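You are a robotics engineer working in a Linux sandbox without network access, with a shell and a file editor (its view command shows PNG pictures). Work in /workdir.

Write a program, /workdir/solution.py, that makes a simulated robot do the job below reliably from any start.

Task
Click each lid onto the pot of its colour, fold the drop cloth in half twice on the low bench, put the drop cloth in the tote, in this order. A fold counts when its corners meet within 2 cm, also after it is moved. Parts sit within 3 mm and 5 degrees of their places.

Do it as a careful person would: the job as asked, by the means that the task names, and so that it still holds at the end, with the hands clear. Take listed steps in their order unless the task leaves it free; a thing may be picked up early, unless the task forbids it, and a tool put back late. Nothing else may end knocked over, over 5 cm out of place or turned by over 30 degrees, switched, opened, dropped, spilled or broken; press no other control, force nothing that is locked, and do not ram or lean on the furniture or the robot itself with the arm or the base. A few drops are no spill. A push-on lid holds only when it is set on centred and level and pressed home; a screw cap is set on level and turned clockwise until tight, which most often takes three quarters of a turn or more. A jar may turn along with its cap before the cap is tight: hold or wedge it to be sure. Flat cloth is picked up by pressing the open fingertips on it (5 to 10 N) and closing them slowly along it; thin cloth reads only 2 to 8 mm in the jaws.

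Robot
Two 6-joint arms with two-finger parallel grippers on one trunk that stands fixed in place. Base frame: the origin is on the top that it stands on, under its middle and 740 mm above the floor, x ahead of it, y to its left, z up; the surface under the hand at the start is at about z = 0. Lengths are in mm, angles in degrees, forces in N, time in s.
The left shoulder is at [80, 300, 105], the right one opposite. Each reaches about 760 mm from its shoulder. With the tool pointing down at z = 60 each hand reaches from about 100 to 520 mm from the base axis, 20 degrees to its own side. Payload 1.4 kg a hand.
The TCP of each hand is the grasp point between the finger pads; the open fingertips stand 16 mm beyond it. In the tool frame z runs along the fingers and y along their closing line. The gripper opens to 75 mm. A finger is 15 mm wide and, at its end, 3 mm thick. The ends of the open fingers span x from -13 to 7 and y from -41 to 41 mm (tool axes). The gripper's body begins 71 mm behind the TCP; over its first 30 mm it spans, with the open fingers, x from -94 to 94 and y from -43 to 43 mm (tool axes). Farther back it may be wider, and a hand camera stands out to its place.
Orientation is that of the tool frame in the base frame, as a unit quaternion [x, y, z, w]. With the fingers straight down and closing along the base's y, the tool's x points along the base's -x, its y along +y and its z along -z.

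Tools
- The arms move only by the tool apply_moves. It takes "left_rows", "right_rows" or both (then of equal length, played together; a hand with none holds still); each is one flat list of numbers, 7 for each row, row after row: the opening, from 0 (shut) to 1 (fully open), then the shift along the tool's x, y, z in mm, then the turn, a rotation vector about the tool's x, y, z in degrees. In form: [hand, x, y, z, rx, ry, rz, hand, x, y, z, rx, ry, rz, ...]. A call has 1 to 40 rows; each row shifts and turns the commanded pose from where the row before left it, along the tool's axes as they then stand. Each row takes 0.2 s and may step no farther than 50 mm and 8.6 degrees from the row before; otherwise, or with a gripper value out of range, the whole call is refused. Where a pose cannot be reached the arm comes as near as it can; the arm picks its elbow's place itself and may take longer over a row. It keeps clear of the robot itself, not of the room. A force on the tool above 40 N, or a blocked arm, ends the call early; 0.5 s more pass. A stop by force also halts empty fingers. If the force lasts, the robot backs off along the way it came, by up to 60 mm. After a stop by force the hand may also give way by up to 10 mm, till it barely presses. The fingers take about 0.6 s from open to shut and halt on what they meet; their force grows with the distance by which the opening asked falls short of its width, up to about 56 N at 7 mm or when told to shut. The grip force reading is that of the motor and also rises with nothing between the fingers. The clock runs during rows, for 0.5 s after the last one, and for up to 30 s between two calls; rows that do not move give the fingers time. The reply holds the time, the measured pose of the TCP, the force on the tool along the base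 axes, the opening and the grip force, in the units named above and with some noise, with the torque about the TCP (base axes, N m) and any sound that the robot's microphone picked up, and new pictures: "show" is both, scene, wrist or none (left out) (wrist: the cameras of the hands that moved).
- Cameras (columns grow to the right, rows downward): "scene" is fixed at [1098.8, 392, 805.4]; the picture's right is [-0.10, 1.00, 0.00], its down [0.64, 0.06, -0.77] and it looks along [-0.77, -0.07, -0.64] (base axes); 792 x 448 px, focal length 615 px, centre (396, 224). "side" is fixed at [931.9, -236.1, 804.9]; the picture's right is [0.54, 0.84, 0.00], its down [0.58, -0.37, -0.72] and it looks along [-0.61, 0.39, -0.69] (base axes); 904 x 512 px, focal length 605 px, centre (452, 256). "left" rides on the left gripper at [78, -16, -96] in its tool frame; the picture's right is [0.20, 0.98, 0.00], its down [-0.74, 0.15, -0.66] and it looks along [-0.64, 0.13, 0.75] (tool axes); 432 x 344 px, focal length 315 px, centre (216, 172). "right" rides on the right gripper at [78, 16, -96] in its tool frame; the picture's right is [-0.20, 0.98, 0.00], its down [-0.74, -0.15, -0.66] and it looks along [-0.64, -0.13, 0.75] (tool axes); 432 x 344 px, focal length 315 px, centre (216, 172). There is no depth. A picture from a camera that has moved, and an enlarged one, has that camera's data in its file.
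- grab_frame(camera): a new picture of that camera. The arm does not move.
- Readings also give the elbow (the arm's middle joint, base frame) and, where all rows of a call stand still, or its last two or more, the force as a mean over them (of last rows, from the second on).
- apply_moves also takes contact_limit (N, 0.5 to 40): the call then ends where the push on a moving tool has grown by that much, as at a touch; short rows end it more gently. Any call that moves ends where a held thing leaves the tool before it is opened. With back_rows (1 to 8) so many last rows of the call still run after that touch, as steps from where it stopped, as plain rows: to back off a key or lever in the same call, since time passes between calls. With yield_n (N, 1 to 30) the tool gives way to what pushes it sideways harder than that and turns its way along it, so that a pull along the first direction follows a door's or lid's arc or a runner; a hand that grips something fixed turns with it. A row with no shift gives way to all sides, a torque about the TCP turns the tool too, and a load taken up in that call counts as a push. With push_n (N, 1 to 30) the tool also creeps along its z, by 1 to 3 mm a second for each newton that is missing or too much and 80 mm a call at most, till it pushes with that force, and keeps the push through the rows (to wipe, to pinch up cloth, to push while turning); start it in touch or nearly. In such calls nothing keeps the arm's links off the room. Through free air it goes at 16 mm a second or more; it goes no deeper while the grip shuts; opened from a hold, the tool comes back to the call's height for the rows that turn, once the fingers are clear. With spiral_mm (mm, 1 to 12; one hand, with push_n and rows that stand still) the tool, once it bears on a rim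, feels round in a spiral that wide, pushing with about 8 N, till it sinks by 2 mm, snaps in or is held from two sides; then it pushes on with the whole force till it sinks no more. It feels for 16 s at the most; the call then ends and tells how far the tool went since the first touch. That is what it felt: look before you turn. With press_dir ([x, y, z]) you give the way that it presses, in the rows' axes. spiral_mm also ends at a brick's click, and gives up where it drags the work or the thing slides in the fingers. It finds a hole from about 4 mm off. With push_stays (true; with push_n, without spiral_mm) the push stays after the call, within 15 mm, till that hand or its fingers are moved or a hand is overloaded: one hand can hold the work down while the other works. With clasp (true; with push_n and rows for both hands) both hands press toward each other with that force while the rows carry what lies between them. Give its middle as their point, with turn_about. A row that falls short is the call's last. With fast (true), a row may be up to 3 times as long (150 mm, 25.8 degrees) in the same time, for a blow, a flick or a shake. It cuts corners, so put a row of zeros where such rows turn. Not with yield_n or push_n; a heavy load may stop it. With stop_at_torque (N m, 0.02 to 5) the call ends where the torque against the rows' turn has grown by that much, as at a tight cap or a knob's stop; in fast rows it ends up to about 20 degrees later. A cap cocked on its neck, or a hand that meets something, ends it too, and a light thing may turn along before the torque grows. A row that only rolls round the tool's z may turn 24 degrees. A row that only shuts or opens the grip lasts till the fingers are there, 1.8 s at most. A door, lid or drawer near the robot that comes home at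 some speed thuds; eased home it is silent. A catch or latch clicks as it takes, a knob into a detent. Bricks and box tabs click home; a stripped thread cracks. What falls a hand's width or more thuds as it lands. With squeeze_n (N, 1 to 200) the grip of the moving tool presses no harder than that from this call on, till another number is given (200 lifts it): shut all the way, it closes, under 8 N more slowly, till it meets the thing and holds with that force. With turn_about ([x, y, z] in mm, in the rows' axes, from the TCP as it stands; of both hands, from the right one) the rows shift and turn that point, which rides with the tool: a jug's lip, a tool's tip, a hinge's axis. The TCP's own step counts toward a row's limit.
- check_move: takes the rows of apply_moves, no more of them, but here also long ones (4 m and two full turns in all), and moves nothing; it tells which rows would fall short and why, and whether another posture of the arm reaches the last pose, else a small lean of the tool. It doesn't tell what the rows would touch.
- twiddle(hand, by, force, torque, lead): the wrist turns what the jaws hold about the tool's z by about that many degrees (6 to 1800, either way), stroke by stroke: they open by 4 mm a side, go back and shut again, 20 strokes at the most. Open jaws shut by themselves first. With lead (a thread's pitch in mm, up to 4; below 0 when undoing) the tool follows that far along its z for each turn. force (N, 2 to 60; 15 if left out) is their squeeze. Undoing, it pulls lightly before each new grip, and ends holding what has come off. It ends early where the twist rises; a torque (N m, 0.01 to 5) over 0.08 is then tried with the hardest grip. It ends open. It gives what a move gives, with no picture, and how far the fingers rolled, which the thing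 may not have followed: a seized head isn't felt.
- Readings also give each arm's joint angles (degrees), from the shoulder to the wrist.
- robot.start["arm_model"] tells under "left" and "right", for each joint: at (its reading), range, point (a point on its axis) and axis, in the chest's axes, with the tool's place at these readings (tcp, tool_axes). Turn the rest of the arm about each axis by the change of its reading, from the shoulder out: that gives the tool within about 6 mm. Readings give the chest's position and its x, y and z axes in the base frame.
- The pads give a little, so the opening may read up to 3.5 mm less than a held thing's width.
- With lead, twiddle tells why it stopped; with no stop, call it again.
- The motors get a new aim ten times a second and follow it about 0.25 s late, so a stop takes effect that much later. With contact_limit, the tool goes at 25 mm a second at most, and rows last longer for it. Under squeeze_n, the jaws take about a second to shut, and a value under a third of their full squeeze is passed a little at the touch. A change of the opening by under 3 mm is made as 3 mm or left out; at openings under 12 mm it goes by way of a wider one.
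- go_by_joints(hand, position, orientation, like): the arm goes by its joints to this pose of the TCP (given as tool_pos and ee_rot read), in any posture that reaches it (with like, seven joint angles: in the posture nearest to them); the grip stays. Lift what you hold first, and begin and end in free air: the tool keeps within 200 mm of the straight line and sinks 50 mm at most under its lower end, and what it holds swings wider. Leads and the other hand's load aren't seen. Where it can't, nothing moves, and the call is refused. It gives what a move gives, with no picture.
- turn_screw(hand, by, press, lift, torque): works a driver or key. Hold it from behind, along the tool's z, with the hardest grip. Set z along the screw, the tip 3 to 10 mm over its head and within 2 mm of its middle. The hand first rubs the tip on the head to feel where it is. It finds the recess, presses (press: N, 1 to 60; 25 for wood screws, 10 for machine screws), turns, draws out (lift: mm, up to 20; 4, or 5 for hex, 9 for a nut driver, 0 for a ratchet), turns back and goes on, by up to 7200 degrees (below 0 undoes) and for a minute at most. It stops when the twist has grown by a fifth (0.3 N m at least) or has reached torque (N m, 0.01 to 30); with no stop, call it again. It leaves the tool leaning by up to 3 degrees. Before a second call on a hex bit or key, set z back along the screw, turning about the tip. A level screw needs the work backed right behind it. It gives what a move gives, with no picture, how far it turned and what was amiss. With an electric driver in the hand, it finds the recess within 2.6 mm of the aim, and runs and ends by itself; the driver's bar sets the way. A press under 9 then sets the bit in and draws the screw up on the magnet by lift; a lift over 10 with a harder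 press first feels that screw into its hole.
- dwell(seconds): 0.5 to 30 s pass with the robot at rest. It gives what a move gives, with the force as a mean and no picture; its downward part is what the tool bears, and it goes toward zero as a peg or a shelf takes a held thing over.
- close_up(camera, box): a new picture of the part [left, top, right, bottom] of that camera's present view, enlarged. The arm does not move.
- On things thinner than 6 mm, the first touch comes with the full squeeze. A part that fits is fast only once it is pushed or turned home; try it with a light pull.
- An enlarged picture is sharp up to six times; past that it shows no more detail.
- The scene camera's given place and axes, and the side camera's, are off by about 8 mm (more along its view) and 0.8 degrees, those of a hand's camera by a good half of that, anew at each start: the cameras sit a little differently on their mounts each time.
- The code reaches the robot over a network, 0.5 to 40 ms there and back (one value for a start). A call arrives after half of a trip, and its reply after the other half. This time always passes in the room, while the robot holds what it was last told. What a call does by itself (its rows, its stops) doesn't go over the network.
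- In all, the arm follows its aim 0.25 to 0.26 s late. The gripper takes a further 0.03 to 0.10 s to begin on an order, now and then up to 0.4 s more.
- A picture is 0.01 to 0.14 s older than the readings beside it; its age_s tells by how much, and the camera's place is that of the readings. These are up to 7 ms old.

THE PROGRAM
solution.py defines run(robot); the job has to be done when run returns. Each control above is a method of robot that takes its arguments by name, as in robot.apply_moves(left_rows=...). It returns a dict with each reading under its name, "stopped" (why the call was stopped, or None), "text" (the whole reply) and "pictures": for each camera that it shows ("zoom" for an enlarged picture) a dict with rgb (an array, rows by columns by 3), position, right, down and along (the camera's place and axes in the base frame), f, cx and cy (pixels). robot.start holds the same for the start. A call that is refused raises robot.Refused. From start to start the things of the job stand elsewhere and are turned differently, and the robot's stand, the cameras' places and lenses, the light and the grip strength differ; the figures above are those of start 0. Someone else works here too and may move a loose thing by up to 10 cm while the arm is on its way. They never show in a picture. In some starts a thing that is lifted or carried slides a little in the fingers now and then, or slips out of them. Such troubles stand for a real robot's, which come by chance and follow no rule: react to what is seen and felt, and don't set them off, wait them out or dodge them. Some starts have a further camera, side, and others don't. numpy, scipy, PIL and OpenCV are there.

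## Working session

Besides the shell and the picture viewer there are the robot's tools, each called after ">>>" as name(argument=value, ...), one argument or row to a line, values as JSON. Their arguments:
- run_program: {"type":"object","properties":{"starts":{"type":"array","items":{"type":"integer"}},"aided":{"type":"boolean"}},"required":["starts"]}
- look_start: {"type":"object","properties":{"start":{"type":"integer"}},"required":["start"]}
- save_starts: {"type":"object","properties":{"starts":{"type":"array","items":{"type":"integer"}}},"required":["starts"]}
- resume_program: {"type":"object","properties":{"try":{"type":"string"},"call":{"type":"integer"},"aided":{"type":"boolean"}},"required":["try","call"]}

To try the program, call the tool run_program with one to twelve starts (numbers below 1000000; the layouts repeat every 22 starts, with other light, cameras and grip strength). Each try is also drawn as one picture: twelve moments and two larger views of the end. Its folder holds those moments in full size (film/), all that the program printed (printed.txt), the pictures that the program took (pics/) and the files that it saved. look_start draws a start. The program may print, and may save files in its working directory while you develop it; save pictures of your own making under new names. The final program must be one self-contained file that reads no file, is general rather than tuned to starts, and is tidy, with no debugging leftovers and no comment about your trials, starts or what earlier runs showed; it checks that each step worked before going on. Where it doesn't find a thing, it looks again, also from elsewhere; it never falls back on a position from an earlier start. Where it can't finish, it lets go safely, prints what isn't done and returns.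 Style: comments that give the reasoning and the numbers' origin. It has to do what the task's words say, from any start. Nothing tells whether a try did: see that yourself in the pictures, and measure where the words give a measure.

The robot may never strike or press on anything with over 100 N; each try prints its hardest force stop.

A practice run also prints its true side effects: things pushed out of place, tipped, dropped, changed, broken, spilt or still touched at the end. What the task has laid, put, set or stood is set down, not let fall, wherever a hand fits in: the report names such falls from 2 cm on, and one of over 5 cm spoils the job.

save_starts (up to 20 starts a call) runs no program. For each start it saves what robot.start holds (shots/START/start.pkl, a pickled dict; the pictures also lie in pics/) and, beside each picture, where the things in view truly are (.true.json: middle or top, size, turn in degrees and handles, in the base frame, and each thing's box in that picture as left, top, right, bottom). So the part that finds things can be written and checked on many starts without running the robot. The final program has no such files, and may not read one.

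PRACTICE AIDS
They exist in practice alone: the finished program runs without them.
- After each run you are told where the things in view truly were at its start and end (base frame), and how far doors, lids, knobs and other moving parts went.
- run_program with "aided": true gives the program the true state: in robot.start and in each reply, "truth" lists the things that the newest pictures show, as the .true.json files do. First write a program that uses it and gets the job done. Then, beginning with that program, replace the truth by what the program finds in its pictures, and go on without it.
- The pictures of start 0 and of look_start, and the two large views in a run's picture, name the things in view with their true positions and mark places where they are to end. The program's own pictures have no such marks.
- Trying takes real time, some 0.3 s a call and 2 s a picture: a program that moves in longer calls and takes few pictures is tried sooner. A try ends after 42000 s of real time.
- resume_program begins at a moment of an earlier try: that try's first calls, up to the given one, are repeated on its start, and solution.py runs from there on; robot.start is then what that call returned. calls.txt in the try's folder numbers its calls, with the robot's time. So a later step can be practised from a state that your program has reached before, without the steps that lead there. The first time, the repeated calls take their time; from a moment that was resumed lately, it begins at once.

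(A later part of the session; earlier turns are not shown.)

```bash
cd /workdir && cat src/a_core.py src/b_motion.py
```

```text
import itertools
from functools import cached_property

import cv2
import numpy as np
from scipy.ndimage import map_coordinates
from scipy.optimize import linear_sum_assignment
from scipy.spatial.transform import Rotation

# ----------------------------------------------------------------------------
# Geometry (mm and radians; base frame, the bench top is z = 0)
# ----------------------------------------------------------------------------

DEG = np.pi / 180
UP = np.array([0.0, 0.0, 1.0])
DOWN = np.diag([-1.0, 1.0, -1.0])  # tool axes: fingers down, closing along y


class Trouble(Exception):
    """A step has not worked; the text says why."""


def unit(v):
    v = np.asarray(v, float)
    return v / np.maximum(np.linalg.norm(v, axis=-1, keepdims=True), 1e-9)


def norm(v):
    return np.linalg.norm(v, axis=-1)


def turn(axis, angle):
    """Rotation matrices about coordinate axis 0, 1 or 2."""
    angle = np.asarray(angle, float)
    i, j = (axis + 1) % 3, (axis + 2) % 3
    m = np.zeros(angle.shape + (3, 3))
    m[..., axis, axis] = 1
    m[..., i, i] = m[..., j, j] = np.cos(angle)
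    m[..., j, i] = np.sin(angle)
    m[..., i, j] = -np.sin(angle)
    return m


def from_rotvec(v):
    return Rotation.from_rotvec(v).as_matrix()


def to_rotvec(m):
    return Rotation.from_matrix(m).as_rotvec()


def heading(v):
    v = np.asarray(v, float)
    return np.arctan2(v[..., 1], v[..., 0])


def along(angle):
    """Level unit vectors with these headings."""
    angle = np.asarray(angle, float)
    return np.stack([np.cos(angle), np.sin(angle), 0 * angle], -1)


def wrap(angle):
    return (angle + np.pi) % (2 * np.pi) - np.pi


def at_height(p, z):
    p = np.asarray(p, float)
    return np.stack([p[..., 0], p[..., 1], z + 0 * p[..., 0]], -1)


def tool_axes(yaw, lean=0.0, swing=0.0):
    """The hand turned by yaw about the vertical, its tips leant ahead about the
    closing line and swung sideways."""
    return turn(2, yaw) @ turn(1, -np.asarray(lean, float)) @ turn(0, swing) @ DOWN


def grid(*axes):
    return [a.ravel() for a in np.meshgrid(*axes, indexing="ij")]


def box_corners(centre, half):
    signs = np.array(list(itertools.product((-1, 1), repeat=3)))
    return np.asarray(centre, float) + signs * half


class Unknown:
    """Numbers for the pictures to settle: what is expected, and how far off they may be."""

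    def __init__(self, give, expected=0.0):
        self.give = np.array(give, float)
        self.expected = np.zeros(len(give)) + expected
        self.value = self.expected.copy()


class View:
    """A picture with its pinhole camera; axes has the rows right, down, along."""

    def __init__(self, picture):
        self.rgb = picture["rgb"]
        self.size = np.array(self.rgb.shape[1::-1])
        self.f = picture["f"]
        self.centre = np.array([picture["cx"], picture["cy"]]) - 0.5
        u, _, v = np.linalg.svd([picture["right"], picture["down"], picture["along"]])
        self.told = np.array(picture["position"], float), u @ v
        self.place, self.axes = self.told

    def pixel(self, points):
        q = (np.asarray(points, float) - self.place) @ self.axes.T
        return self.centre + self.f * q[..., :2] / np.maximum(q[..., 2:], 1.0)

    def ray(self, pixels):
        xy = (np.asarray(pixels, float) - self.centre) / self.f
        return unit(np.concatenate([xy, np.ones_like(xy[..., :1])], -1) @ self.axes)

    def on_level(self, pixels, z):
        d = self.ray(pixels)
        return self.place + d * ((z - self.place[2]) / np.minimum(d[..., 2], -1e-3))[..., None]

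    def shows(self, points, border=2):
        u = self.pixel(points)
        return np.all((u > border) & (u < self.size - 1 - border), -1)

    def sample(self, image, points):
        """The image's values at these places in the room, 0 outside the picture."""
        u = self.pixel(points)
        return map_coordinates(image, [u[..., 1], u[..., 0]], order=1)

    def mm_per_pixel(self, point):
        return norm(point - self.place) / self.f


# ----------------------------------------------------------------------------
# One arm: kinematics, the error of its readings, its bulk
# ----------------------------------------------------------------------------

# Link sizes from robot.start["arm_model"]. The six angles are base yaw, shoulder,
# elbow, wrist pitch, wrist swing and roll, all 0 with the upper arm upright and
# the fingers down.
SHOULDER_OUT, UPPER_ARM, FOREARM, WRIST_DROP = 20.0, 264.0, np.array([245.0, 0, 60]), 74.0
WRIST_TO_TCP = np.array([44.0, 0, 166.3])
TIP = np.array([3.0, 0, 16])  # middle of the fingers' ends, tool axes
JAW = 75.0
# Joint springs in N mm per radian, from motor torque over lag when pressing.
STIFFNESS = np.array([80.0, 80, 80, 10, 10, 10]) * 1000
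BACKLASH = 0.25 * DEG  # of the base joint, behind its encoder
USUAL_POSTURE = np.array([0, 22, -10, -12, 0, 0]) * DEG


class Arm:
    def __init__(self, name, reply):
        self.name = name
        self.side = 1 if name == "left" else -1
        yaw = sorted([148 * self.side, -173 * self.side])
        # The elbow is kept 12 degrees short of straight, where the arm is singular.
        self.low = np.array([yaw[0], -88, -64, -178, -88, -118]) * DEG
        self.high = np.array([yaw[1], 118, 85, -2, 88, 118]) * DEG
        # Found by the survey: joint offsets (6), their slopes over the angle (6), the shift (3)
        # and turn (3) of the camera on its mount, and the TCP's error in the usual posture (3).
        # That error is small however large the offsets are, so they shift the base against it.
        self.errors = Unknown(np.repeat([3 * DEG, 0.7 * DEG, 5, 0.5 * DEG, 5], [6, 6, 3, 3, 3]))
        self.lever = np.zeros((3, 6))
        self.lever = self.jacobian(USUAL_POSTURE, self.forward(USUAL_POSTURE)[0])
        self.blur = 6.0  # how far the fingers may be from where its camera expects them
        self.local = np.zeros(6)  # what the latest close look adds to the error model
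        self.slack = 0.0
        self.read(reply)
        self.aim = self.reading.copy()  # what the motors are told
        self.lead = np.zeros(6)  # the part of the aim that only overcomes friction
        self.grip = self.opening / JAW
        self.wish = DOWN  # the tool's axes while it carries cloth, as far as the joints allow

    @property
    def drift(self):
        return self.errors.value[18:] - self.lever @ self.errors.value[:6]

    @property
    def base(self):
        return self.drift + [60, 300 * self.side, 105]

    def read(self, reply):
        place = reply[self.name + "_tool_pos"] + self.drift
        axes = Rotation.from_quat(reply[self.name + "_ee_rot"]).as_matrix()
        self.reading = self.inverse(place, axes, clip=True)
        self.opening = reply[self.name + "_opening"]
        self.squeeze = reply[self.name + "_gripper_force"]

    def chain(self, q):
        """Points on the six joints and the TCP, the joints' axes, and the tool's axes."""
        q = np.asarray(q, float)
        r1 = turn(2, q[..., 0])
        r2 = r1 @ turn(1, q[..., 1])
        r3 = r2 @ turn(1, q[..., 2])
        r4 = r3 @ turn(1, q[..., 3])
        r5 = r4 @ turn(0, q[..., 4])
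        tool = r5 @ turn(2, q[..., 5]) @ DOWN
        base = self.base
        shoulder = base + SHOULDER_OUT * r1[..., 0]
        elbow = shoulder + UPPER_ARM * r2[..., 2]
        pitch = elbow + r3 @ FOREARM
        wrist = pitch - WRIST_DROP * r4[..., 2]
        points = [base + 0 * wrist, shoulder, elbow, pitch, wrist, wrist,
                  wrist + tool @ WRIST_TO_TCP]
        axes = [r1[..., 2], r1[..., 1], r1[..., 1], r1[..., 1], r4[..., 0], r5[..., 2]]
        return np.stack(points, -2), np.stack(axes, -2), tool

    def forward(self, q):
        points, _, tool = self.chain(q)
        return points[..., 6, :], tool

    def inverse(self, place, tool, clip=False):
        """Joint angles, elbow up, for TCP poses; NaN where the arm is too short."""
        wrist = place - tool @ WRIST_TO_TCP - self.base
        yaw = heading(wrist)
        m = turn(2, -yaw) @ tool @ DOWN
        pitch = np.arctan2(m[..., 0, 2], m[..., 2, 2])
        out = norm(wrist[..., :2]) - SHOULDER_OUT + WRIST_DROP * np.sin(pitch)
        up = wrist[..., 2] + WRIST_DROP * np.cos(pitch)
        fore = norm(FOREARM)
        cos = (out ** 2 + up ** 2 - UPPER_ARM ** 2 - fore ** 2) / (2 * UPPER_ARM * fore)
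        bend = np.arccos(np.clip(cos, -1, 1))
        if not clip:
            bend = np.where(np.abs(cos) > 1, np.nan, bend)
        shoulder = np.arctan2(out, up) - np.arctan2(fore * np.sin(bend),
                                                    UPPER_ARM + fore * np.cos(bend))
        elbow = bend - np.arctan2(FOREARM[0], FOREARM[2])
        return np.stack([yaw, shoulder, elbow, pitch - shoulder - elbow,
                         np.arcsin(np.clip(-m[..., 1, 2], -1, 1)),
                         np.arctan2(m[..., 1, 0], m[..., 1, 1])], -1)

    def for_tip(self, tip, tool):
        return self.inverse(tip - tool @ TIP, tool)

    def true_angles(self, reading):
        offset, slope = self.errors.value[:12].reshape(2, 6)
        return reading + offset + slope * (reading - USUAL_POSTURE)

    def read_angles(self, q):
        offset, slope = self.errors.value[:12].reshape(2, 6)
        return (q - self.local - offset + slope * USUAL_POSTURE) / (1 + slope)

    @property
    def q(self):
        """Where the links truly are."""
        return self.true_angles(self.reading) + self.local - [self.slack, 0, 0, 0, 0, 0]

    @property
    def pose(self):
        return self.forward(self.q)

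    @property
    def tip(self):
        place, tool = self.pose
        return place + tool @ TIP

    def room_in_joints(self, q):
        """The least angle to a joint's end; negative where q is out of reach."""
        reading = self.read_angles(q)
        room = np.minimum(reading - self.low, self.high - reading).min(-1)
        return np.where(np.isnan(room), -1.0, room)

    def friction(self, q):
        """How far each joint trails a slow aim. Measured by moving to and fro: the
        shoulder's share grows with the arm's reach, as its load does."""
        reach = norm((self.chain(q)[0][..., 3, :] - self.base)[..., :2])
        trail = np.zeros(np.shape(q)) + [0.2, 0, 0.8, 0.8, 0.9, 0.8]
        trail[..., 1] = np.clip(reach / 500 + 0.3, 0.5, 1.4)
        return trail * DEG

    def jacobian(self, q, point):
        points, axes, _ = self.chain(q)
        return np.cross(axes, point - points[:6]).T

    def hand_bulk(self, opening):
        """Spheres (x, y, z, radius; tool axes) that fill fingers, body and camera."""
        spheres = [(78, -16 * self.side, -100, 17), (40, -8 * self.side, -110, 10),
                   (-44, 0, -105, 34), (-44, 0, -150, 34)]
        for sign in (-1, 1):
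            # A finger is a wedge: (z, its two edges in x, its thickness).
            for z, back, front, thick in ((14.5, 0, 5, 3), (6, -6, 5, 5), (-4, -13, 4, 7),
                                          (-18, -23, 2, 11), (-35, -36, -2, 18),
                                          (-55, -62, -8, 26)):
                for x in (back, front):
                    spheres.append((x, sign * (opening + thick) / 2, z, thick / 2))
            spheres += [(x, sign * y, -80, 13) for x in (-80, -45, -10)
                        for y in (20, max(40, opening / 2 + 22))]
        return np.array(spheres, float)

    def bulk(self, q, opening=None):
        """Centres and radii of spheres that fill the arm; the links' come first."""
        points, axes, tool = self.chain(q)
        shoulder, elbow, pitch, wrist = (points[..., i, :] for i in (1, 2, 3, 4))
        links = [shoulder + (elbow - shoulder) * t for t in (0, 0.25, 0.5, 0.75, 1)]
        links += [elbow + (pitch - elbow) * t for t in (0.25, 0.5, 0.75, 1)]
        links += [wrist, wrist + 50 * axes[..., 4, :]]
        hand = self.hand_bulk(self.grip * JAW if opening is None else opening)
        placed = points[..., 6:, :] + hand[:, :3] @ np.swapaxes(tool, -1, -2)
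        radii = np.r_[50, 40, 40, 42, 52, 45, 42, 42, 48, 36, 36, hand[:, 3]]
        return np.concatenate([np.stack(links, -2), placed], -2), radii


LINK_SPHERES = 11
# The spheres of Arm.bulk in convex groups: links, the hand's body, then the two fingers.
ARM_PARTS = [np.r_[0:5], np.r_[4:9], np.r_[8:11], np.r_[9:11, 13:15, 27:33, 45:51],
             np.r_[11:13], np.r_[15:27], np.r_[33:45]]



# ----------------------------------------------------------------------------
# Moving the arms
# ----------------------------------------------------------------------------

ROW_SHIFT, ROW_TURN = 49.0, 8.4 * DEG  # just under what apply_moves allows


def joint_line(q0, q1):
    steps = int(np.abs(q1 - q0).max() / (1.5 * DEG)) + 2
    return np.linspace(q0, q1, steps)


def pose_line(pose0, pose1, steps=None):
    """Places and tool axes on the straight way between two poses."""
    (p0, r0), (p1, r1) = pose0, pose1
    rotvec = to_rotvec(r0.T @ r1)
    steps = steps or int(max(norm(p1 - p0) / 5, norm(rotvec) / (1.5 * DEG))) + 2
    t = np.linspace(0, 1, steps)[:, None]
    return p0 + (p1 - p0) * t, r0 @ from_rotvec(rotvec * t)


def box_distance(points, centre, yaw, half):
    local = np.abs((points - centre) @ turn(2, yaw)) - half
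    return norm(np.maximum(local, 0)) + np.minimum(local.max(-1), 0)


def post_distance(points, centre, radius, top):
    """Distance to an upright cylinder that stands on the bench."""
    out = norm(points[..., :2] - centre[:2]) - radius
    up = points[..., 2] - top
    return np.hypot(np.maximum(out, 0), np.maximum(up, 0)) + np.minimum(np.maximum(out, up), 0)


class Mover:
    """Plays paths of true joint angles, and knows what the arms may run into."""

    def __init__(self, robot):
        self.robot = robot
        self.reply = robot.start
        self.left, self.right = Arm("left", robot.start), Arm("right", robot.start)
        self.arms = (self.left, self.right)
        self.things = []  # each has a method distance(points)
        self.sounds = ""

    def other(self, arm):
        return self.right if arm is self.left else self.left

    # -- clearance ------------------------------------------------------------

    def clearance(self, arm, q, opening=None, ignore=(), touch=0.0):
        """The arm's least gap to the things, the bench and the robot's fixed parts. The
        fingertips' gap to the bench counts as wider by touch."""
        q = np.nan_to_num(q)
        centres, radii = arm.bulk(q, opening)
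        gap = centres[..., 2] + touch * (radii < 6)
        for thing in self.things:
            if thing not in ignore:
                gap = np.minimum(gap, thing.distance(centres))
        # The trunk is a post on a foot. A higher bench with bottles stands behind it. The
        # radii include the 25 mm or so by which check_move keeps off the robot's own parts.
        origin = np.zeros(3)
        gap = np.minimum(gap, post_distance(centres, origin, 85, 115))
        gap = np.minimum(gap, post_distance(centres, origin, 50, 1500))
        gap = np.minimum(gap, centres[..., 0] + 140)
        gap = np.minimum(gap, post_distance(centres, self.other(arm).base, 75, 170))
        own = post_distance(centres[..., LINK_SPHERES:, :], arm.base, 78, 170)
        upper = norm(centres[..., LINK_SPHERES:, None, :] - centres[..., None, 1:4, :])
        own = np.minimum(own, upper.min(-1) - 62)
        # The two spheres at the shoulder never leave the arm's own foot.
        return np.minimum((gap - radii)[..., 2:].min(-1), (own - radii[LINK_SPHERES:]).min(-1))

    def gap_between(self, arm, q, q_other=None):
        """The least gap between this arm at q and the other one."""
        other = self.other(arm)
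        a, ra = arm.bulk(np.nan_to_num(q))
        b, rb = other.bulk(other.q if q_other is None else np.nan_to_num(q_other))
        keep = (ra > 8) | (ra < 2)  # the fingers' middles add nothing here
        d = norm(a[..., keep, None, :] - b[..., None, keep, :]) - ra[keep, None] - rb[keep]
        return d.min((-1, -2)) - 30  # the robot refuses to bring its arms nearer

    def is_free(self, arm, q, gap=15.0, **options):
        q = np.asarray(q)
        free = np.atleast_1d(arm.room_in_joints(q) > 2.5 * DEG)
        q = np.atleast_2d(q)
        if free.any():
            free[free] = self.clearance(arm, q[free], **options) > gap
        if free.any():
            free[free] = self.gap_between(arm, q[free]) > 15
        return free

    # -- playing rows ---------------------------------------------------------

    def send(self, aims, grips=None):
        """Takes each arm's aims, one a row. False if the robot stopped on the way."""
        count = len(next(iter(aims.values())))
        poses = {arm: arm.forward(np.vstack([arm.aim, aims[arm]])) for arm in aims}
        rows = {arm: [] for arm in aims}
        for k in range(count):
            steps = {arm: (p[k + 1] - p[k], to_rotvec(r[k].T @ r[k + 1]))
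                     for arm, (p, r) in poses.items()}
            parts = int(max(max(norm(shift) / ROW_SHIFT, norm(rotvec) / ROW_TURN)
                            for shift, rotvec in steps.values())) + 1
            for arm, (shift, rotvec) in steps.items():
                if grips and arm in grips:
                    arm.grip = float(np.clip(grips[arm][k], 0, 1))
                for i in range(parts):
                    axes = poses[arm][1][k] @ from_rotvec(rotvec * i / parts)
                    rows[arm].append([arm.grip, *(shift @ axes / parts), *(rotvec / parts / DEG)])
        for first in range(0, len(next(iter(rows.values()))), 40):
            self.take(self.robot.apply_moves(**{
                arm.name + "_rows": np.round(rows[arm][first:first + 40], 4).ravel().tolist()
                for arm in rows}))
            if self.reply["stopped"] or "out of reach" in self.reply["text"]:
                for arm in aims:
                    self.reset_aim(arm)
                return False
        for arm in aims:
            arm.aim = np.array(aims[arm][-1])
        return True

    def reset_aim(self, arm):
        """After a stop the robot's own aim is unknown. Going to where the hand is sets it."""
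        try:
            self.take(self.robot.go_by_joints(
                hand=arm.name, position=self.reply[arm.name + "_tool_pos"],
                orientation=self.reply[arm.name + "_ee_rot"]))
        except self.robot.Refused:
            pass
        arm.aim, arm.lead = arm.reading.copy(), np.zeros(6)

    def take(self, reply):
        self.reply = reply
        self.sounds += " ".join(line for line in reply["text"].split("\n") if "heard" in line)
        for arm in self.arms:
            arm.read(reply)

    def follow(self, paths, speed=180.0, rest=0):
        """Plays paths of true joint angles (of equal length) together, at this speed of
        the TCP in mm/s, easing in and out. Each joint's aim leads by its friction."""
        cost = 0
        for arm, path in paths.items():
            if arm.room_in_joints(path).min() < min(arm.room_in_joints(arm.q), 0) - 0.5 * DEG:
                raise Trouble(f"the {arm.name} arm cannot reach")
            place, tool = arm.forward(path)
            angle = norm(to_rotvec(np.swapaxes(tool[:-1], 1, 2) @ tool[1:]))
            angle = np.maximum(angle, np.abs(np.diff(path, axis=0)).max(1) / 1.5)
            cost = np.maximum(cost, np.maximum(norm(np.diff(place, axis=0)) / (0.2 * speed),
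                                               angle / (DEG * np.clip(speed / 25, 3, 7.5))))
        cost = np.r_[0, np.cumsum(cost + 1e-9)]
        count = int(cost[-1] + 2.5)
        pace = np.minimum(1, np.minimum(np.arange(1, count + 1) / 2, np.arange(count, 0, -1) / 3))
        marks = np.cumsum(pace) / pace.sum() * cost[-1]
        aims = {}
        for arm, path in paths.items():
            wanted = arm.read_angles(np.stack([np.interp(marks, cost, j) for j in path.T], 1))
            trail = arm.friction(wanted)
            trail[:, 0] += BACKLASH
            now = arm.reading - [arm.slack, 0, 0, 0, 0, 0]
            # What friction does not explain of the present lag is sag; it holds nearby.
            sag = np.clip(arm.aim - arm.reading - arm.lead, -1.5 * DEG, 1.5 * DEG)
            leads = []
            for step, most in zip(np.diff(np.vstack([now, wanted]), axis=0), trail):
                # The lead builds up over the first half degree of a joint's travel.
                arm.lead = np.clip(arm.lead + 4 * step, -most, most)
                arm.slack = np.clip(arm.slack + 4 * step[0], -BACKLASH, BACKLASH)
                leads.append(arm.lead)
            fade = np.exp(-norm(wanted - now) / (40 * DEG))[:, None]
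            aims[arm] = np.clip(wanted + leads + sag * fade, arm.low, arm.high)
            aims[arm] = np.vstack([aims[arm]] + [aims[arm][-1]] * rest)
        return self.send(aims)

    def wait(self, arm, rows=2):
        return self.send({arm: [arm.aim] * rows})

    def set_jaws(self, openings, rows=1):
        """Brings the jaws of these arms to these widths in so many rows."""
        grips = {arm: np.linspace(arm.grip, width / JAW, rows + 1)[1:]
                 for arm, width in openings.items()}
        return self.send({arm: [arm.aim] * rows for arm in openings}, grips)

    def straight(self, arm, place, tool=None, speed=120.0, rest=0):
        pose = arm.pose
        line = pose_line(pose, (place, pose[1] if tool is None else tool))
        return self.follow({arm: arm.inverse(*line)}, speed, rest)

    def nudge(self, arm, shift):
        """A small, exact shift of the fingertips by the three big joints. A joint that turns
        back must first wind its spring through the friction; that is done in parts, so that
        it does not overshoot."""
        step = np.linalg.solve(arm.jacobian(arm.q, arm.tip)[:, :3], shift)
        step[np.abs(step) < 0.04 * DEG] = 0
        way, most = np.sign(step), arm.friction(arm.q)[:3] + [BACKLASH, 0, 0]
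        wound = way * arm.lead[:3] / most
        lead = np.where(way == 0, arm.lead[:3], way * most * np.clip(wound + 0.25, 0.25, 1))
        start, before = arm.aim, arm.reading
        aim = start + np.r_[0.9 * step + lead - arm.lead[:3], 0, 0, 0]
        played = self.send({arm: [start + (aim - start) * t for t in (0.5, 0.85, 1, 1)]})
        moved = (arm.reading - before)[:3]
        slack = np.clip(arm.slack + moved[0], -BACKLASH, BACKLASH)
        moved[0] -= slack - arm.slack
        arm.slack = slack
        arm.lead[:3] = np.where(way * moved > 0.05 * DEG, way * most,
                                np.clip(lead + 0.9 * step, -most, most))
        return played

    def settle(self, arm, tip, tolerance=1.5, tries=4):
        for _ in range(tries):
            error = tip - arm.tip
            pushing = norm(self.reply[arm.name + "_force"]) > 12
            if norm(error) < tolerance or pushing or not self.nudge(arm, error):
                break

    def bear(self, arm, force, rest_aim, rows=3):
        """Winds the joints' springs so that the fingertips push with just this force. A
        plain shift of the soft arm into the work would also drag it sideways."""
        aim = rest_aim + arm.jacobian(arm.q, arm.tip).T @ force / STIFFNESS
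        return self.send({arm: np.linspace(arm.aim, aim, rows + 1)[1:]})

    # -- free travel ----------------------------------------------------------

    def route(self, arm, goal):
        """A clear path to the goal: the straight one in the joints, or over postures
        with the hand raised and drawn in."""
        start = arm.q

        def wide_enough(gaps, way):
            """25 mm, or near an end of the way as much as is there."""
            ends = np.minimum(gaps[0] + 0.1 * way, max(gaps[-1], 4) + 0.1 * (way[-1] - way))
            return np.all(gaps > np.minimum(25, ends - 4))

        def raised(q, shoulder, elbow):
            pitch = min(-8 * DEG, q[1:4].sum() - (shoulder + elbow) * DEG)
            return np.r_[q[0], shoulder * DEG, elbow * DEG, pitch, 0.5 * q[4], q[5]]

        def lifted(q, by):
            return q - np.array([0, by, by, -by / 2, 0, 0]) * DEG

        options = [[]]
        for by in (6, 12, 20):
            options += [[lifted((start + goal) / 2, by)], [lifted(start, by), lifted(goal, by)]]
        for posture in ((0, -15), (-20, 0), (-35, 15)):
            high = [raised(start, *posture), raised(goal, *posture)]
            options += [high, [lifted(start, 8), *high, lifted(goal, 8)]]
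        for vias in options:
            stops = [start, *(np.clip(v, arm.low + 6 * DEG, arm.high - 6 * DEG) for v in vias), goal]
            path = np.vstack([joint_line(a, b) for a, b in zip(stops, stops[1:])])
            way = np.r_[0, np.cumsum(norm(np.diff(arm.forward(path)[0], axis=0)))]
            if (wide_enough(self.clearance(arm, path), way)
                    and wide_enough(self.gap_between(arm, path), way)):
                return path
        return None

    def travel(self, arm, goal, speed=240.0, rest=0):
        for _ in range(2):
            path = self.route(arm, goal)
            if path is None:
                raise Trouble(f"no clear way for the {arm.name} arm")
            if self.follow({arm: path}, speed, rest):
                return
        raise Trouble(f"the {arm.name} arm was stopped: {self.reply['stopped']}")
```

```bash
cd /workdir && cat src/c_sight.py
```

```text
# ----------------------------------------------------------------------------
# Seeing the coloured things: outlines are matched in pictures, and one least
# squares fit settles the things' places and the errors of cameras and arms.
# ----------------------------------------------------------------------------

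# Hue, its spread and the least saturation. Yellow is narrow: bare wood lies next to it.
HUES = {"red": (358, 22, 0.40), "yellow": (52, 11, 0.55),
        "green": (135, 40, 0.28), "blue": (220, 22, 0.42)}
RING = along(np.linspace(0, 2 * np.pi, 48, endpoint=False))


def colour_scores(rgb):
    hsv = cv2.cvtColor(cv2.GaussianBlur(rgb.astype(np.float32) / 255, (0, 0), 0.7),
                       cv2.COLOR_RGB2HSV)
    lit = np.clip(hsv[..., 2] / 0.08 - 1, 0, 1)
    return {name: (np.clip(2 - 1.3 * np.abs((hsv[..., 0] - hue + 180) % 360 - 180) / spread, 0, 1)
                   * np.clip((hsv[..., 1] - saturation) / 0.25 + 0.5, 0, 1) * lit)
            for name, (hue, spread, saturation) in HUES.items()}


def colour_tints(rgb):
    """How far each pixel leans to each colour, above what bare wood shows. Unlike the
    scores, this still steps at an outline under glare or in deep shade."""
    r, g, b = np.moveaxis(cv2.GaussianBlur(rgb.astype(np.float32), (0, 0), 0.7), 2, 0)
    total = r + g + b + 50
    return {"red": np.maximum((r - g - 0.5 * np.maximum(g - b, 0)) / total, -0.03),
            "yellow": np.maximum((np.minimum(r, g) - b) / total, 0.07),
            "green": np.maximum((g - np.maximum(r, b)) / total, -0.01),
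            "blue": np.maximum((b - np.maximum(r, g)) / total, 0.0)}


def shifts(directions):
    """Twists (speed at the origin, turn; one a column) of shifts along these rows."""
    return np.vstack([directions.T, 0 * directions.T])


def turns(axes, points):
    """Twists of turns about axes through points."""
    return np.vstack([np.cross(points, axes).T, axes.T])


class Shot(View):
    """A view that knows where the arms hide things."""

    def __init__(self, picture):
        super().__init__(picture)
        self.hidden = np.zeros(self.rgb.shape[:2], np.uint8)

    @cached_property
    def scores(self):
        return colour_scores(self.rgb)

    @cached_property
    def tints(self):
        return {colour: tint + 0.04 * self.scores[colour]
                for colour, tint in colour_tints(self.rgb).items()}

    def hide(self, centres, radii, parts):
        depth = (centres - self.place) @ self.axes[2]
        rim = RING[::4] @ self.axes
        for part in parts:
            part = part[depth[part] > 15]
            if len(part):
                pixels = self.pixel(centres[part, None] + radii[part, None, None] * rim)
                pixels = np.clip(pixels, -9000, 9000).reshape(-1, 2).astype(np.int32)
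                cv2.fillConvexPoly(self.hidden, cv2.convexHull(pixels), 1)

    def sees(self, points):
        return self.shows(points) & (self.sample(self.hidden, points) == 0)


class FixedShot(Shot):
    def __init__(self, picture, errors, arms):
        super().__init__(picture)
        self.errors = errors
        self.update()
        for arm in arms:
            centres, radii = arm.bulk(arm.q)
            self.hide(centres, radii + 12, ARM_PARTS)

    def update(self):
        (place, axes), error = self.told, self.errors.value
        self.place = place + error[:3] @ axes
        self.axes = axes @ from_rotvec(error[3:] @ axes).T
        self.twists = {self.errors: np.hstack([shifts(axes), turns(axes, self.place)])}


class HandShot(Shot):
    # What the joints are off in one picture, beyond the arm's error model.
    PLAY = np.array([0.15, 0.06, 0.06, 0.08, 0.08, 0.08]) * DEG

    def __init__(self, picture, arm, other):
        super().__init__(picture)
        self.arm, self.reading, self.slack = arm, arm.reading.copy(), arm.slack
        self.opening = arm.opening
        self.play = Unknown(self.PLAY)
        place, tool = arm.forward(arm.reading)
        self.mount = (self.told[0] + arm.drift - place) @ tool, self.told[1] @ tool
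        self.update()
        centres, radii = arm.bulk(arm.q, arm.opening)
        self.hide(centres, radii + arm.blur, ARM_PARTS[-2:])
        centres, radii = other.bulk(other.q)
        self.hide(centres, radii + 12, ARM_PARTS)

    def update(self):
        errors = self.arm.errors
        self.q = self.arm.true_angles(self.reading) - [self.slack, 0, 0, 0, 0, 0] + self.play.value
        points, axes, self.tool = self.arm.chain(self.q)
        self.tcp = points[6]
        self.place = self.tcp + self.tool @ (self.mount[0] + errors.value[12:15])
        self.axes = self.mount[1] @ (self.tool @ from_rotvec(errors.value[15:18])).T
        joints = turns(axes, points[:6])
        self.twists = {self.play: joints, errors: np.hstack(
            [joints - shifts(self.arm.lever.T), joints * (self.reading - USUAL_POSTURE),
             shifts(self.tool.T), turns(self.tool.T, self.place), shifts(np.eye(3))])}


class Body:
    """A thing of one colour. Its pose is the middle of its foot and a rotation vector."""

    def __init__(self, colour, place, give, yaw=0.0):
        self.colour, self.yaw = colour, yaw
        self.pose = Unknown(give, np.r_[place, 0, 0, 0])

    @property
    def place(self):
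        return self.pose.value[:3]

    @property
    def axes(self):
        return from_rotvec(self.pose.value[3:]) @ turn(2, self.yaw)

    @property
    def twists(self):
        return {self.pose: np.hstack([shifts(np.eye(3)), turns(np.eye(3), self.place)])}

    def hides(self, points, eye):
        """Whether the thing, taken as an upright cylinder, is in the way to the eye."""
        way = eye - points
        last = np.maximum((self.place[2] + self.HEIGHT + 1 - points[:, 2]) / way[:, 2], 0)
        first = np.clip((self.place[2] - 1 - points[:, 2]) / way[:, 2], 0, last)
        nearest = ((self.place - points) * way)[:, :2].sum(1) / norm(way[:, :2]) ** 2
        passing = points + way * np.clip(nearest, first, last)[:, None]
        return (norm((passing - self.place)[:, :2]) < self.RADIUS + 2) & (last > 0)

    def distance(self, points):
        top = self.place[2] + self.HEIGHT + self.RADIUS * norm(self.axes[:2, 2])
        return post_distance(points, self.place, self.RADIUS, top)

    @staticmethod
    def arc(radius, z, chosen, up=0):
        """Points, tangents and the ways out of the colour, of part of a level circle."""
        ring = RING[chosen]
        return radius * ring + z * UP, np.cross(UP, ring), 0 * ring + up * UP if up else ring


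# Sizes of the things, fitted to views from all round. Lids and pots stand on a board.
BOARD_TOP = 12.0


class Lid(Body):
    RADIUS, HEIGHT = 24.8, 13.0
    GIVE = [50, 50, 8, 12 * DEG, 12 * DEG, 1e-4]  # it may lean over the board's edge
    LEVELS = (BOARD_TOP, 0.0, 50.0)  # on the board, on the bench, on the pots

    def settle(self):
        """A lid that is nearly level at the board's height lies flat on it."""
        if abs(self.place[2] - BOARD_TOP) < 3 and norm(self.pose.value[3:]) < 11 * DEG:
            self.pose.expected[2] = BOARD_TOP
            self.pose.give[2:5] = 0.3, 0.3 * DEG, 0.3 * DEG

    def outline(self, eye):
        front = RING @ unit(eye * [1, 1, 0]) - self.RADIUS / max(norm(eye[:2]), 1)
        return [self.arc(self.RADIUS, self.HEIGHT, front < -0.1),
                self.arc(self.RADIUS, 1.4, front > 0.25)]

    @classmethod
    def pattern(cls, towards):
        """Points in and round the colour, for an eye that lies this way."""
        front = (RING[::3] @ towards > 0)[:, None]
        inside = np.vstack([RING[::4] * 20, RING[::12] * 9]) + cls.HEIGHT * UP
        return inside, RING[::3] * (cls.RADIUS + 6) + np.where(front, 0, cls.HEIGHT) * UP


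class Pot(Body):
    """White, with a coloured band low on its wall and paint below its rim."""
    RADIUS, BORE, HEIGHT, PAINT, BAND = 21.25, 18.9, 42.0, 34.4, (8.7, 27.4)
    LEVELS = (BOARD_TOP,)
    GIVE = [50, 50, 0.3, 0.2 * DEG, 0.2 * DEG, 1e-4]

    def outline(self, eye):
        front = RING @ unit(eye * [1, 1, 0])
        wall = front - self.RADIUS / max(norm(eye[:2]), 1) > 0.3
        # The near rim hides this much of the paint.
        shade = (self.HEIGHT - self.PAINT) * norm(eye[:2]) / (eye[2] - self.HEIGHT) / self.BORE / 2
        return [self.arc(self.BORE, self.HEIGHT, front > shade + 0.2),
                self.arc(self.BORE, self.PAINT, front < -shade - 0.1),
                self.arc(self.RADIUS, self.BAND[1], wall, 1),
                self.arc(self.RADIUS, self.BAND[0], wall, -1)]

    @classmethod
    def pattern(cls, towards):
        front = along(heading(towards) + np.array([-0.7, -0.25, 0.25, 0.7]))
        inside = [RING[::8] * 9 - 4 * towards + cls.PAINT * UP, front * cls.RADIUS + 21 * UP]
        return np.vstack(inside), np.vstack([front * cls.RADIUS + 37 * UP,
                                             RING[::6] * (cls.RADIUS + 1) + cls.HEIGHT * UP])


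class Tote(Body):
    HALF, HEIGHT, WALL, FLOOR = np.array([155.0, 120]), 60.0, 6.0, 4.0
    GIVE = [50, 50, 0.3, 0.1 * DEG, 0.1 * DEG, 20 * DEG]

    def outline(self, eye):
        parts = []
        for k, out in enumerate(RING[::12]):
            way = np.cross(UP, out)
            wall, length = self.HALF[k % 2], self.HALF[1 - k % 2]
            z = 0 if eye @ out > wall else self.HEIGHT
            points = out * wall + z * UP + np.linspace(-0.8, 0.8, 16)[:, None] * length * way
            parts.append((points, 0 * points + way, 0 * points + out))
        return parts

    @classmethod
    def pattern(cls, towards):
        x, y = grid(np.linspace(-1, 1, 5), np.linspace(-1, 1, 5))
        edge = np.maximum(np.abs(x), np.abs(y)) == 1
        inside = np.c_[np.c_[x, y] * (cls.HALF - 12), 0 * x + cls.HEIGHT]
        outside = np.c_[np.c_[x, y] * (cls.HALF + 12), 0 * x][edge]
        outside[outside @ towards < 0, 2] = cls.HEIGHT
        return inside, outside

    def hides(self, points, eye):
        return np.zeros(len(points), bool)

    def distance(self, points):
        """To the walls and the floor: a hand may go inside."""
        yaw = heading(self.axes[:, 0])
        solid = box_distance(points, self.place, yaw, np.r_[self.HALF, self.HEIGHT])
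        hollow = box_distance(points, self.place + (500 + self.FLOOR) * UP, yaw,
                              np.r_[self.HALF - self.WALL, 500])
        above = np.maximum(points[..., 2] - self.HEIGHT, 0)
        return np.maximum(solid, np.where(hollow < 0, np.hypot(hollow, above), -np.inf))


def pattern_fit(shot, colour, kind, places, yaw=0.0):
    """How well such a thing at each of these places explains the picture, up to 1."""
    axes = turn(2, yaw)
    inside, outside = kind.pattern(unit((shot.place - places.mean(0)) * [1, 1, 0]) @ axes)
    score = shot.scores[colour]
    return (shot.sample(score, places[:, None] + inside @ axes.T).mean(1)
            - shot.sample(score, places[:, None] + outside @ axes.T).mean(1))


class Sighting:
    """Pixels that belong to points of a body; each counts across its edge only."""

    def __init__(self, shot, body, points, pixels, normals, noise=1.0):
        self.shot, self.body, self.noise = shot, body, noise
        self.points, self.pixels, self.normals = points, pixels, normals
        self.visible = len(points)  # how many points of the outline were in sight

    @property
    def share(self):
        return len(self.points) / self.visible

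    def misfit(self):
        shot, body = self.shot, self.body
        points = body.place + self.points @ body.axes.T
        pixels = shot.pixel(points)
        depth = (points - shot.place) @ shot.axes[2]
        slope = np.c_[self.normals * shot.f, -((pixels - shot.centre) * self.normals).sum(1)]
        slope = slope @ shot.axes / (depth[:, None] * self.noise)
        wrench = np.hstack([slope, np.cross(points, slope)])
        parts = {unknown: wrench @ twist for unknown, twist in body.twists.items()}
        for unknown, twist in shot.twists.items():
            parts[unknown] = parts.get(unknown, 0) - wrench @ twist
        return ((pixels - self.pixels) * self.normals).sum(1) / self.noise, parts

    @classmethod
    def of_points(cls, shot, body, points, pixels, noise):
        return cls(shot, body, np.repeat(points, 2, 0), np.repeat(pixels, 2, 0),
                   np.tile(np.eye(2), (len(points), 1)), noise)


def match_outline(shot, body, others, reach):
    """Seeks the body's colour edge within so many mm of where it is expected."""
    reach = np.clip(reach / shot.mm_per_pixel(body.place), 2, 40)
    axes = body.axes
    local, tangents, outward = (np.vstack(part) for part in
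                                zip(*body.outline((shot.place - body.place) @ axes)))
    points = body.place + local @ axes.T
    visible = shot.sees(points)
    for other in others:
        if other is not body:
            visible &= ~other.hides(points, shot.place)
    if visible.sum() < 6:
        return None
    local, points = local[visible], points[visible]
    pixels = shot.pixel(points)
    normals = unit(shot.pixel(points + 0.1 * tangents[visible] @ axes.T) - pixels)[:, ::-1] * [1, -1]
    out = shot.pixel(points + 0.1 * outward[visible] @ axes.T) - pixels
    normals *= np.sign((out * normals).sum(1))[:, None]

    def profile(image, steps):
        u = pixels[:, None] + steps[..., None] * normals[:, None]
        return map_coordinates(image, [u[..., 1], u[..., 0]], float, order=1, mode="nearest")

    steps = np.arange(-reach - 1.5, reach + 1.6, 0.5)
    score = profile(shot.tints[body.colour], steps)
    drop, steps = score[:, :-6] - score[:, 6:], steps[3:-3]
    best = (drop * (1 - 0.3 * (steps / reach) ** 2)).argmax(1)
    good = drop[np.arange(len(best)), best] > 0.035
    # The tint is not linear, which would shift the edge: place it halfway between the raw colours.
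    fine = steps[best, None] + np.linspace(-2.5, 2.5, 11)
    rgb = np.stack([profile(shot.rgb[..., c], fine) for c in range(3)], -1)
    contrast = rgb[:, :1] - rgb[:, -1:]
    inner = ((rgb - rgb[:, -1:]) * contrast).sum(-1) / (norm(contrast) ** 2 + 1)
    edge = fine[:, 0] + 0.5 * (np.clip(inner, 0, 1).sum(1) - 0.5)
    found = pixels + edge[:, None] * normals
    # From afar, blur runs neighbouring edges together.
    noise = max(1.0, reach / 4, (shot.mm_per_pixel(body.place) / 1.4) ** 2)
    sighting = Sighting(shot, body, local[good], found[good], normals[good], noise)
    sighting.visible = len(good)
    return sighting


def match_all(shot, bodies, reach, others=()):
    found = (match_outline(shot, body, [*bodies, *others], reach) for body in bodies)
    return [s for s in found if s and s.share > 0.3]


def adjust(sightings, unknowns, rounds=3):
    """Gauss-Newton on these unknowns, with little weight on stray edges."""
    ends = np.cumsum([len(u.give) for u in unknowns])
    columns = {u: np.arange(end - len(u.give), end) for u, end in zip(unknowns, ends)}
    give = np.concatenate([u.give for u in unknowns])
    shots = {s.shot for s in sightings}
    for _ in range(rounds):
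        normal = np.eye(len(give))
        pull = np.concatenate([u.expected - u.value for u in unknowns]) / give
        for sighting in sightings:
            misfit, parts = sighting.misfit()
            parts = {u: part for u, part in parts.items() if u in columns}
            if parts:
                index = np.concatenate([columns[u] for u in parts])
                slopes = np.hstack(list(parts.values())) * give[index]
                weighted = slopes.T / (1 + misfit ** 2)
                normal[np.ix_(index, index)] += weighted @ slopes
                pull[index] -= weighted @ misfit
        step = np.linalg.solve(normal, pull) * give
        for u in unknowns:
            u.value += step[columns[u]]
        for shot in shots:
            shot.update()


def lock_on(shot, bodies, unknowns, reach, others=()):
    """Matches and fits in turn, ever more narrowly. Gives the last sightings."""
    for reach in np.geomspace(reach, 1.5, 4):
        sightings = match_all(shot, bodies, reach, others)
        adjust(sightings, unknowns, 2)
    return sightings


def rough_shift(shot, bodies, reach):
    """Sightings of the bodies' middles, from the shift of the whole picture (up to so many
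    pixels) that best lays their patterns on their colours."""
    steps = np.linspace(-reach, reach, 41)
    offsets = np.stack(grid(steps, steps), 1)
    total = np.zeros(len(offsets))
    for body in bodies:
        pattern = body.pattern(unit((shot.place - body.place) * [1, 1, 0]) @ body.axes)
        for sign, points in zip((1, -1), pattern):
            u = shot.pixel(body.place + points @ body.axes.T) + offsets[:, None]
            total += sign * map_coordinates(shot.scores[body.colour], [u[..., 1], u[..., 0]],
                                            order=1).mean(1)
    best = offsets[(total - 0.1 * norm(offsets) / reach).argmax()]
    return [Sighting.of_points(shot, body, np.zeros((1, 3)), shot.pixel([body.place]) + best,
                               reach / 3)
            for body in bodies if shot.shows(body.place, -reach)]
```

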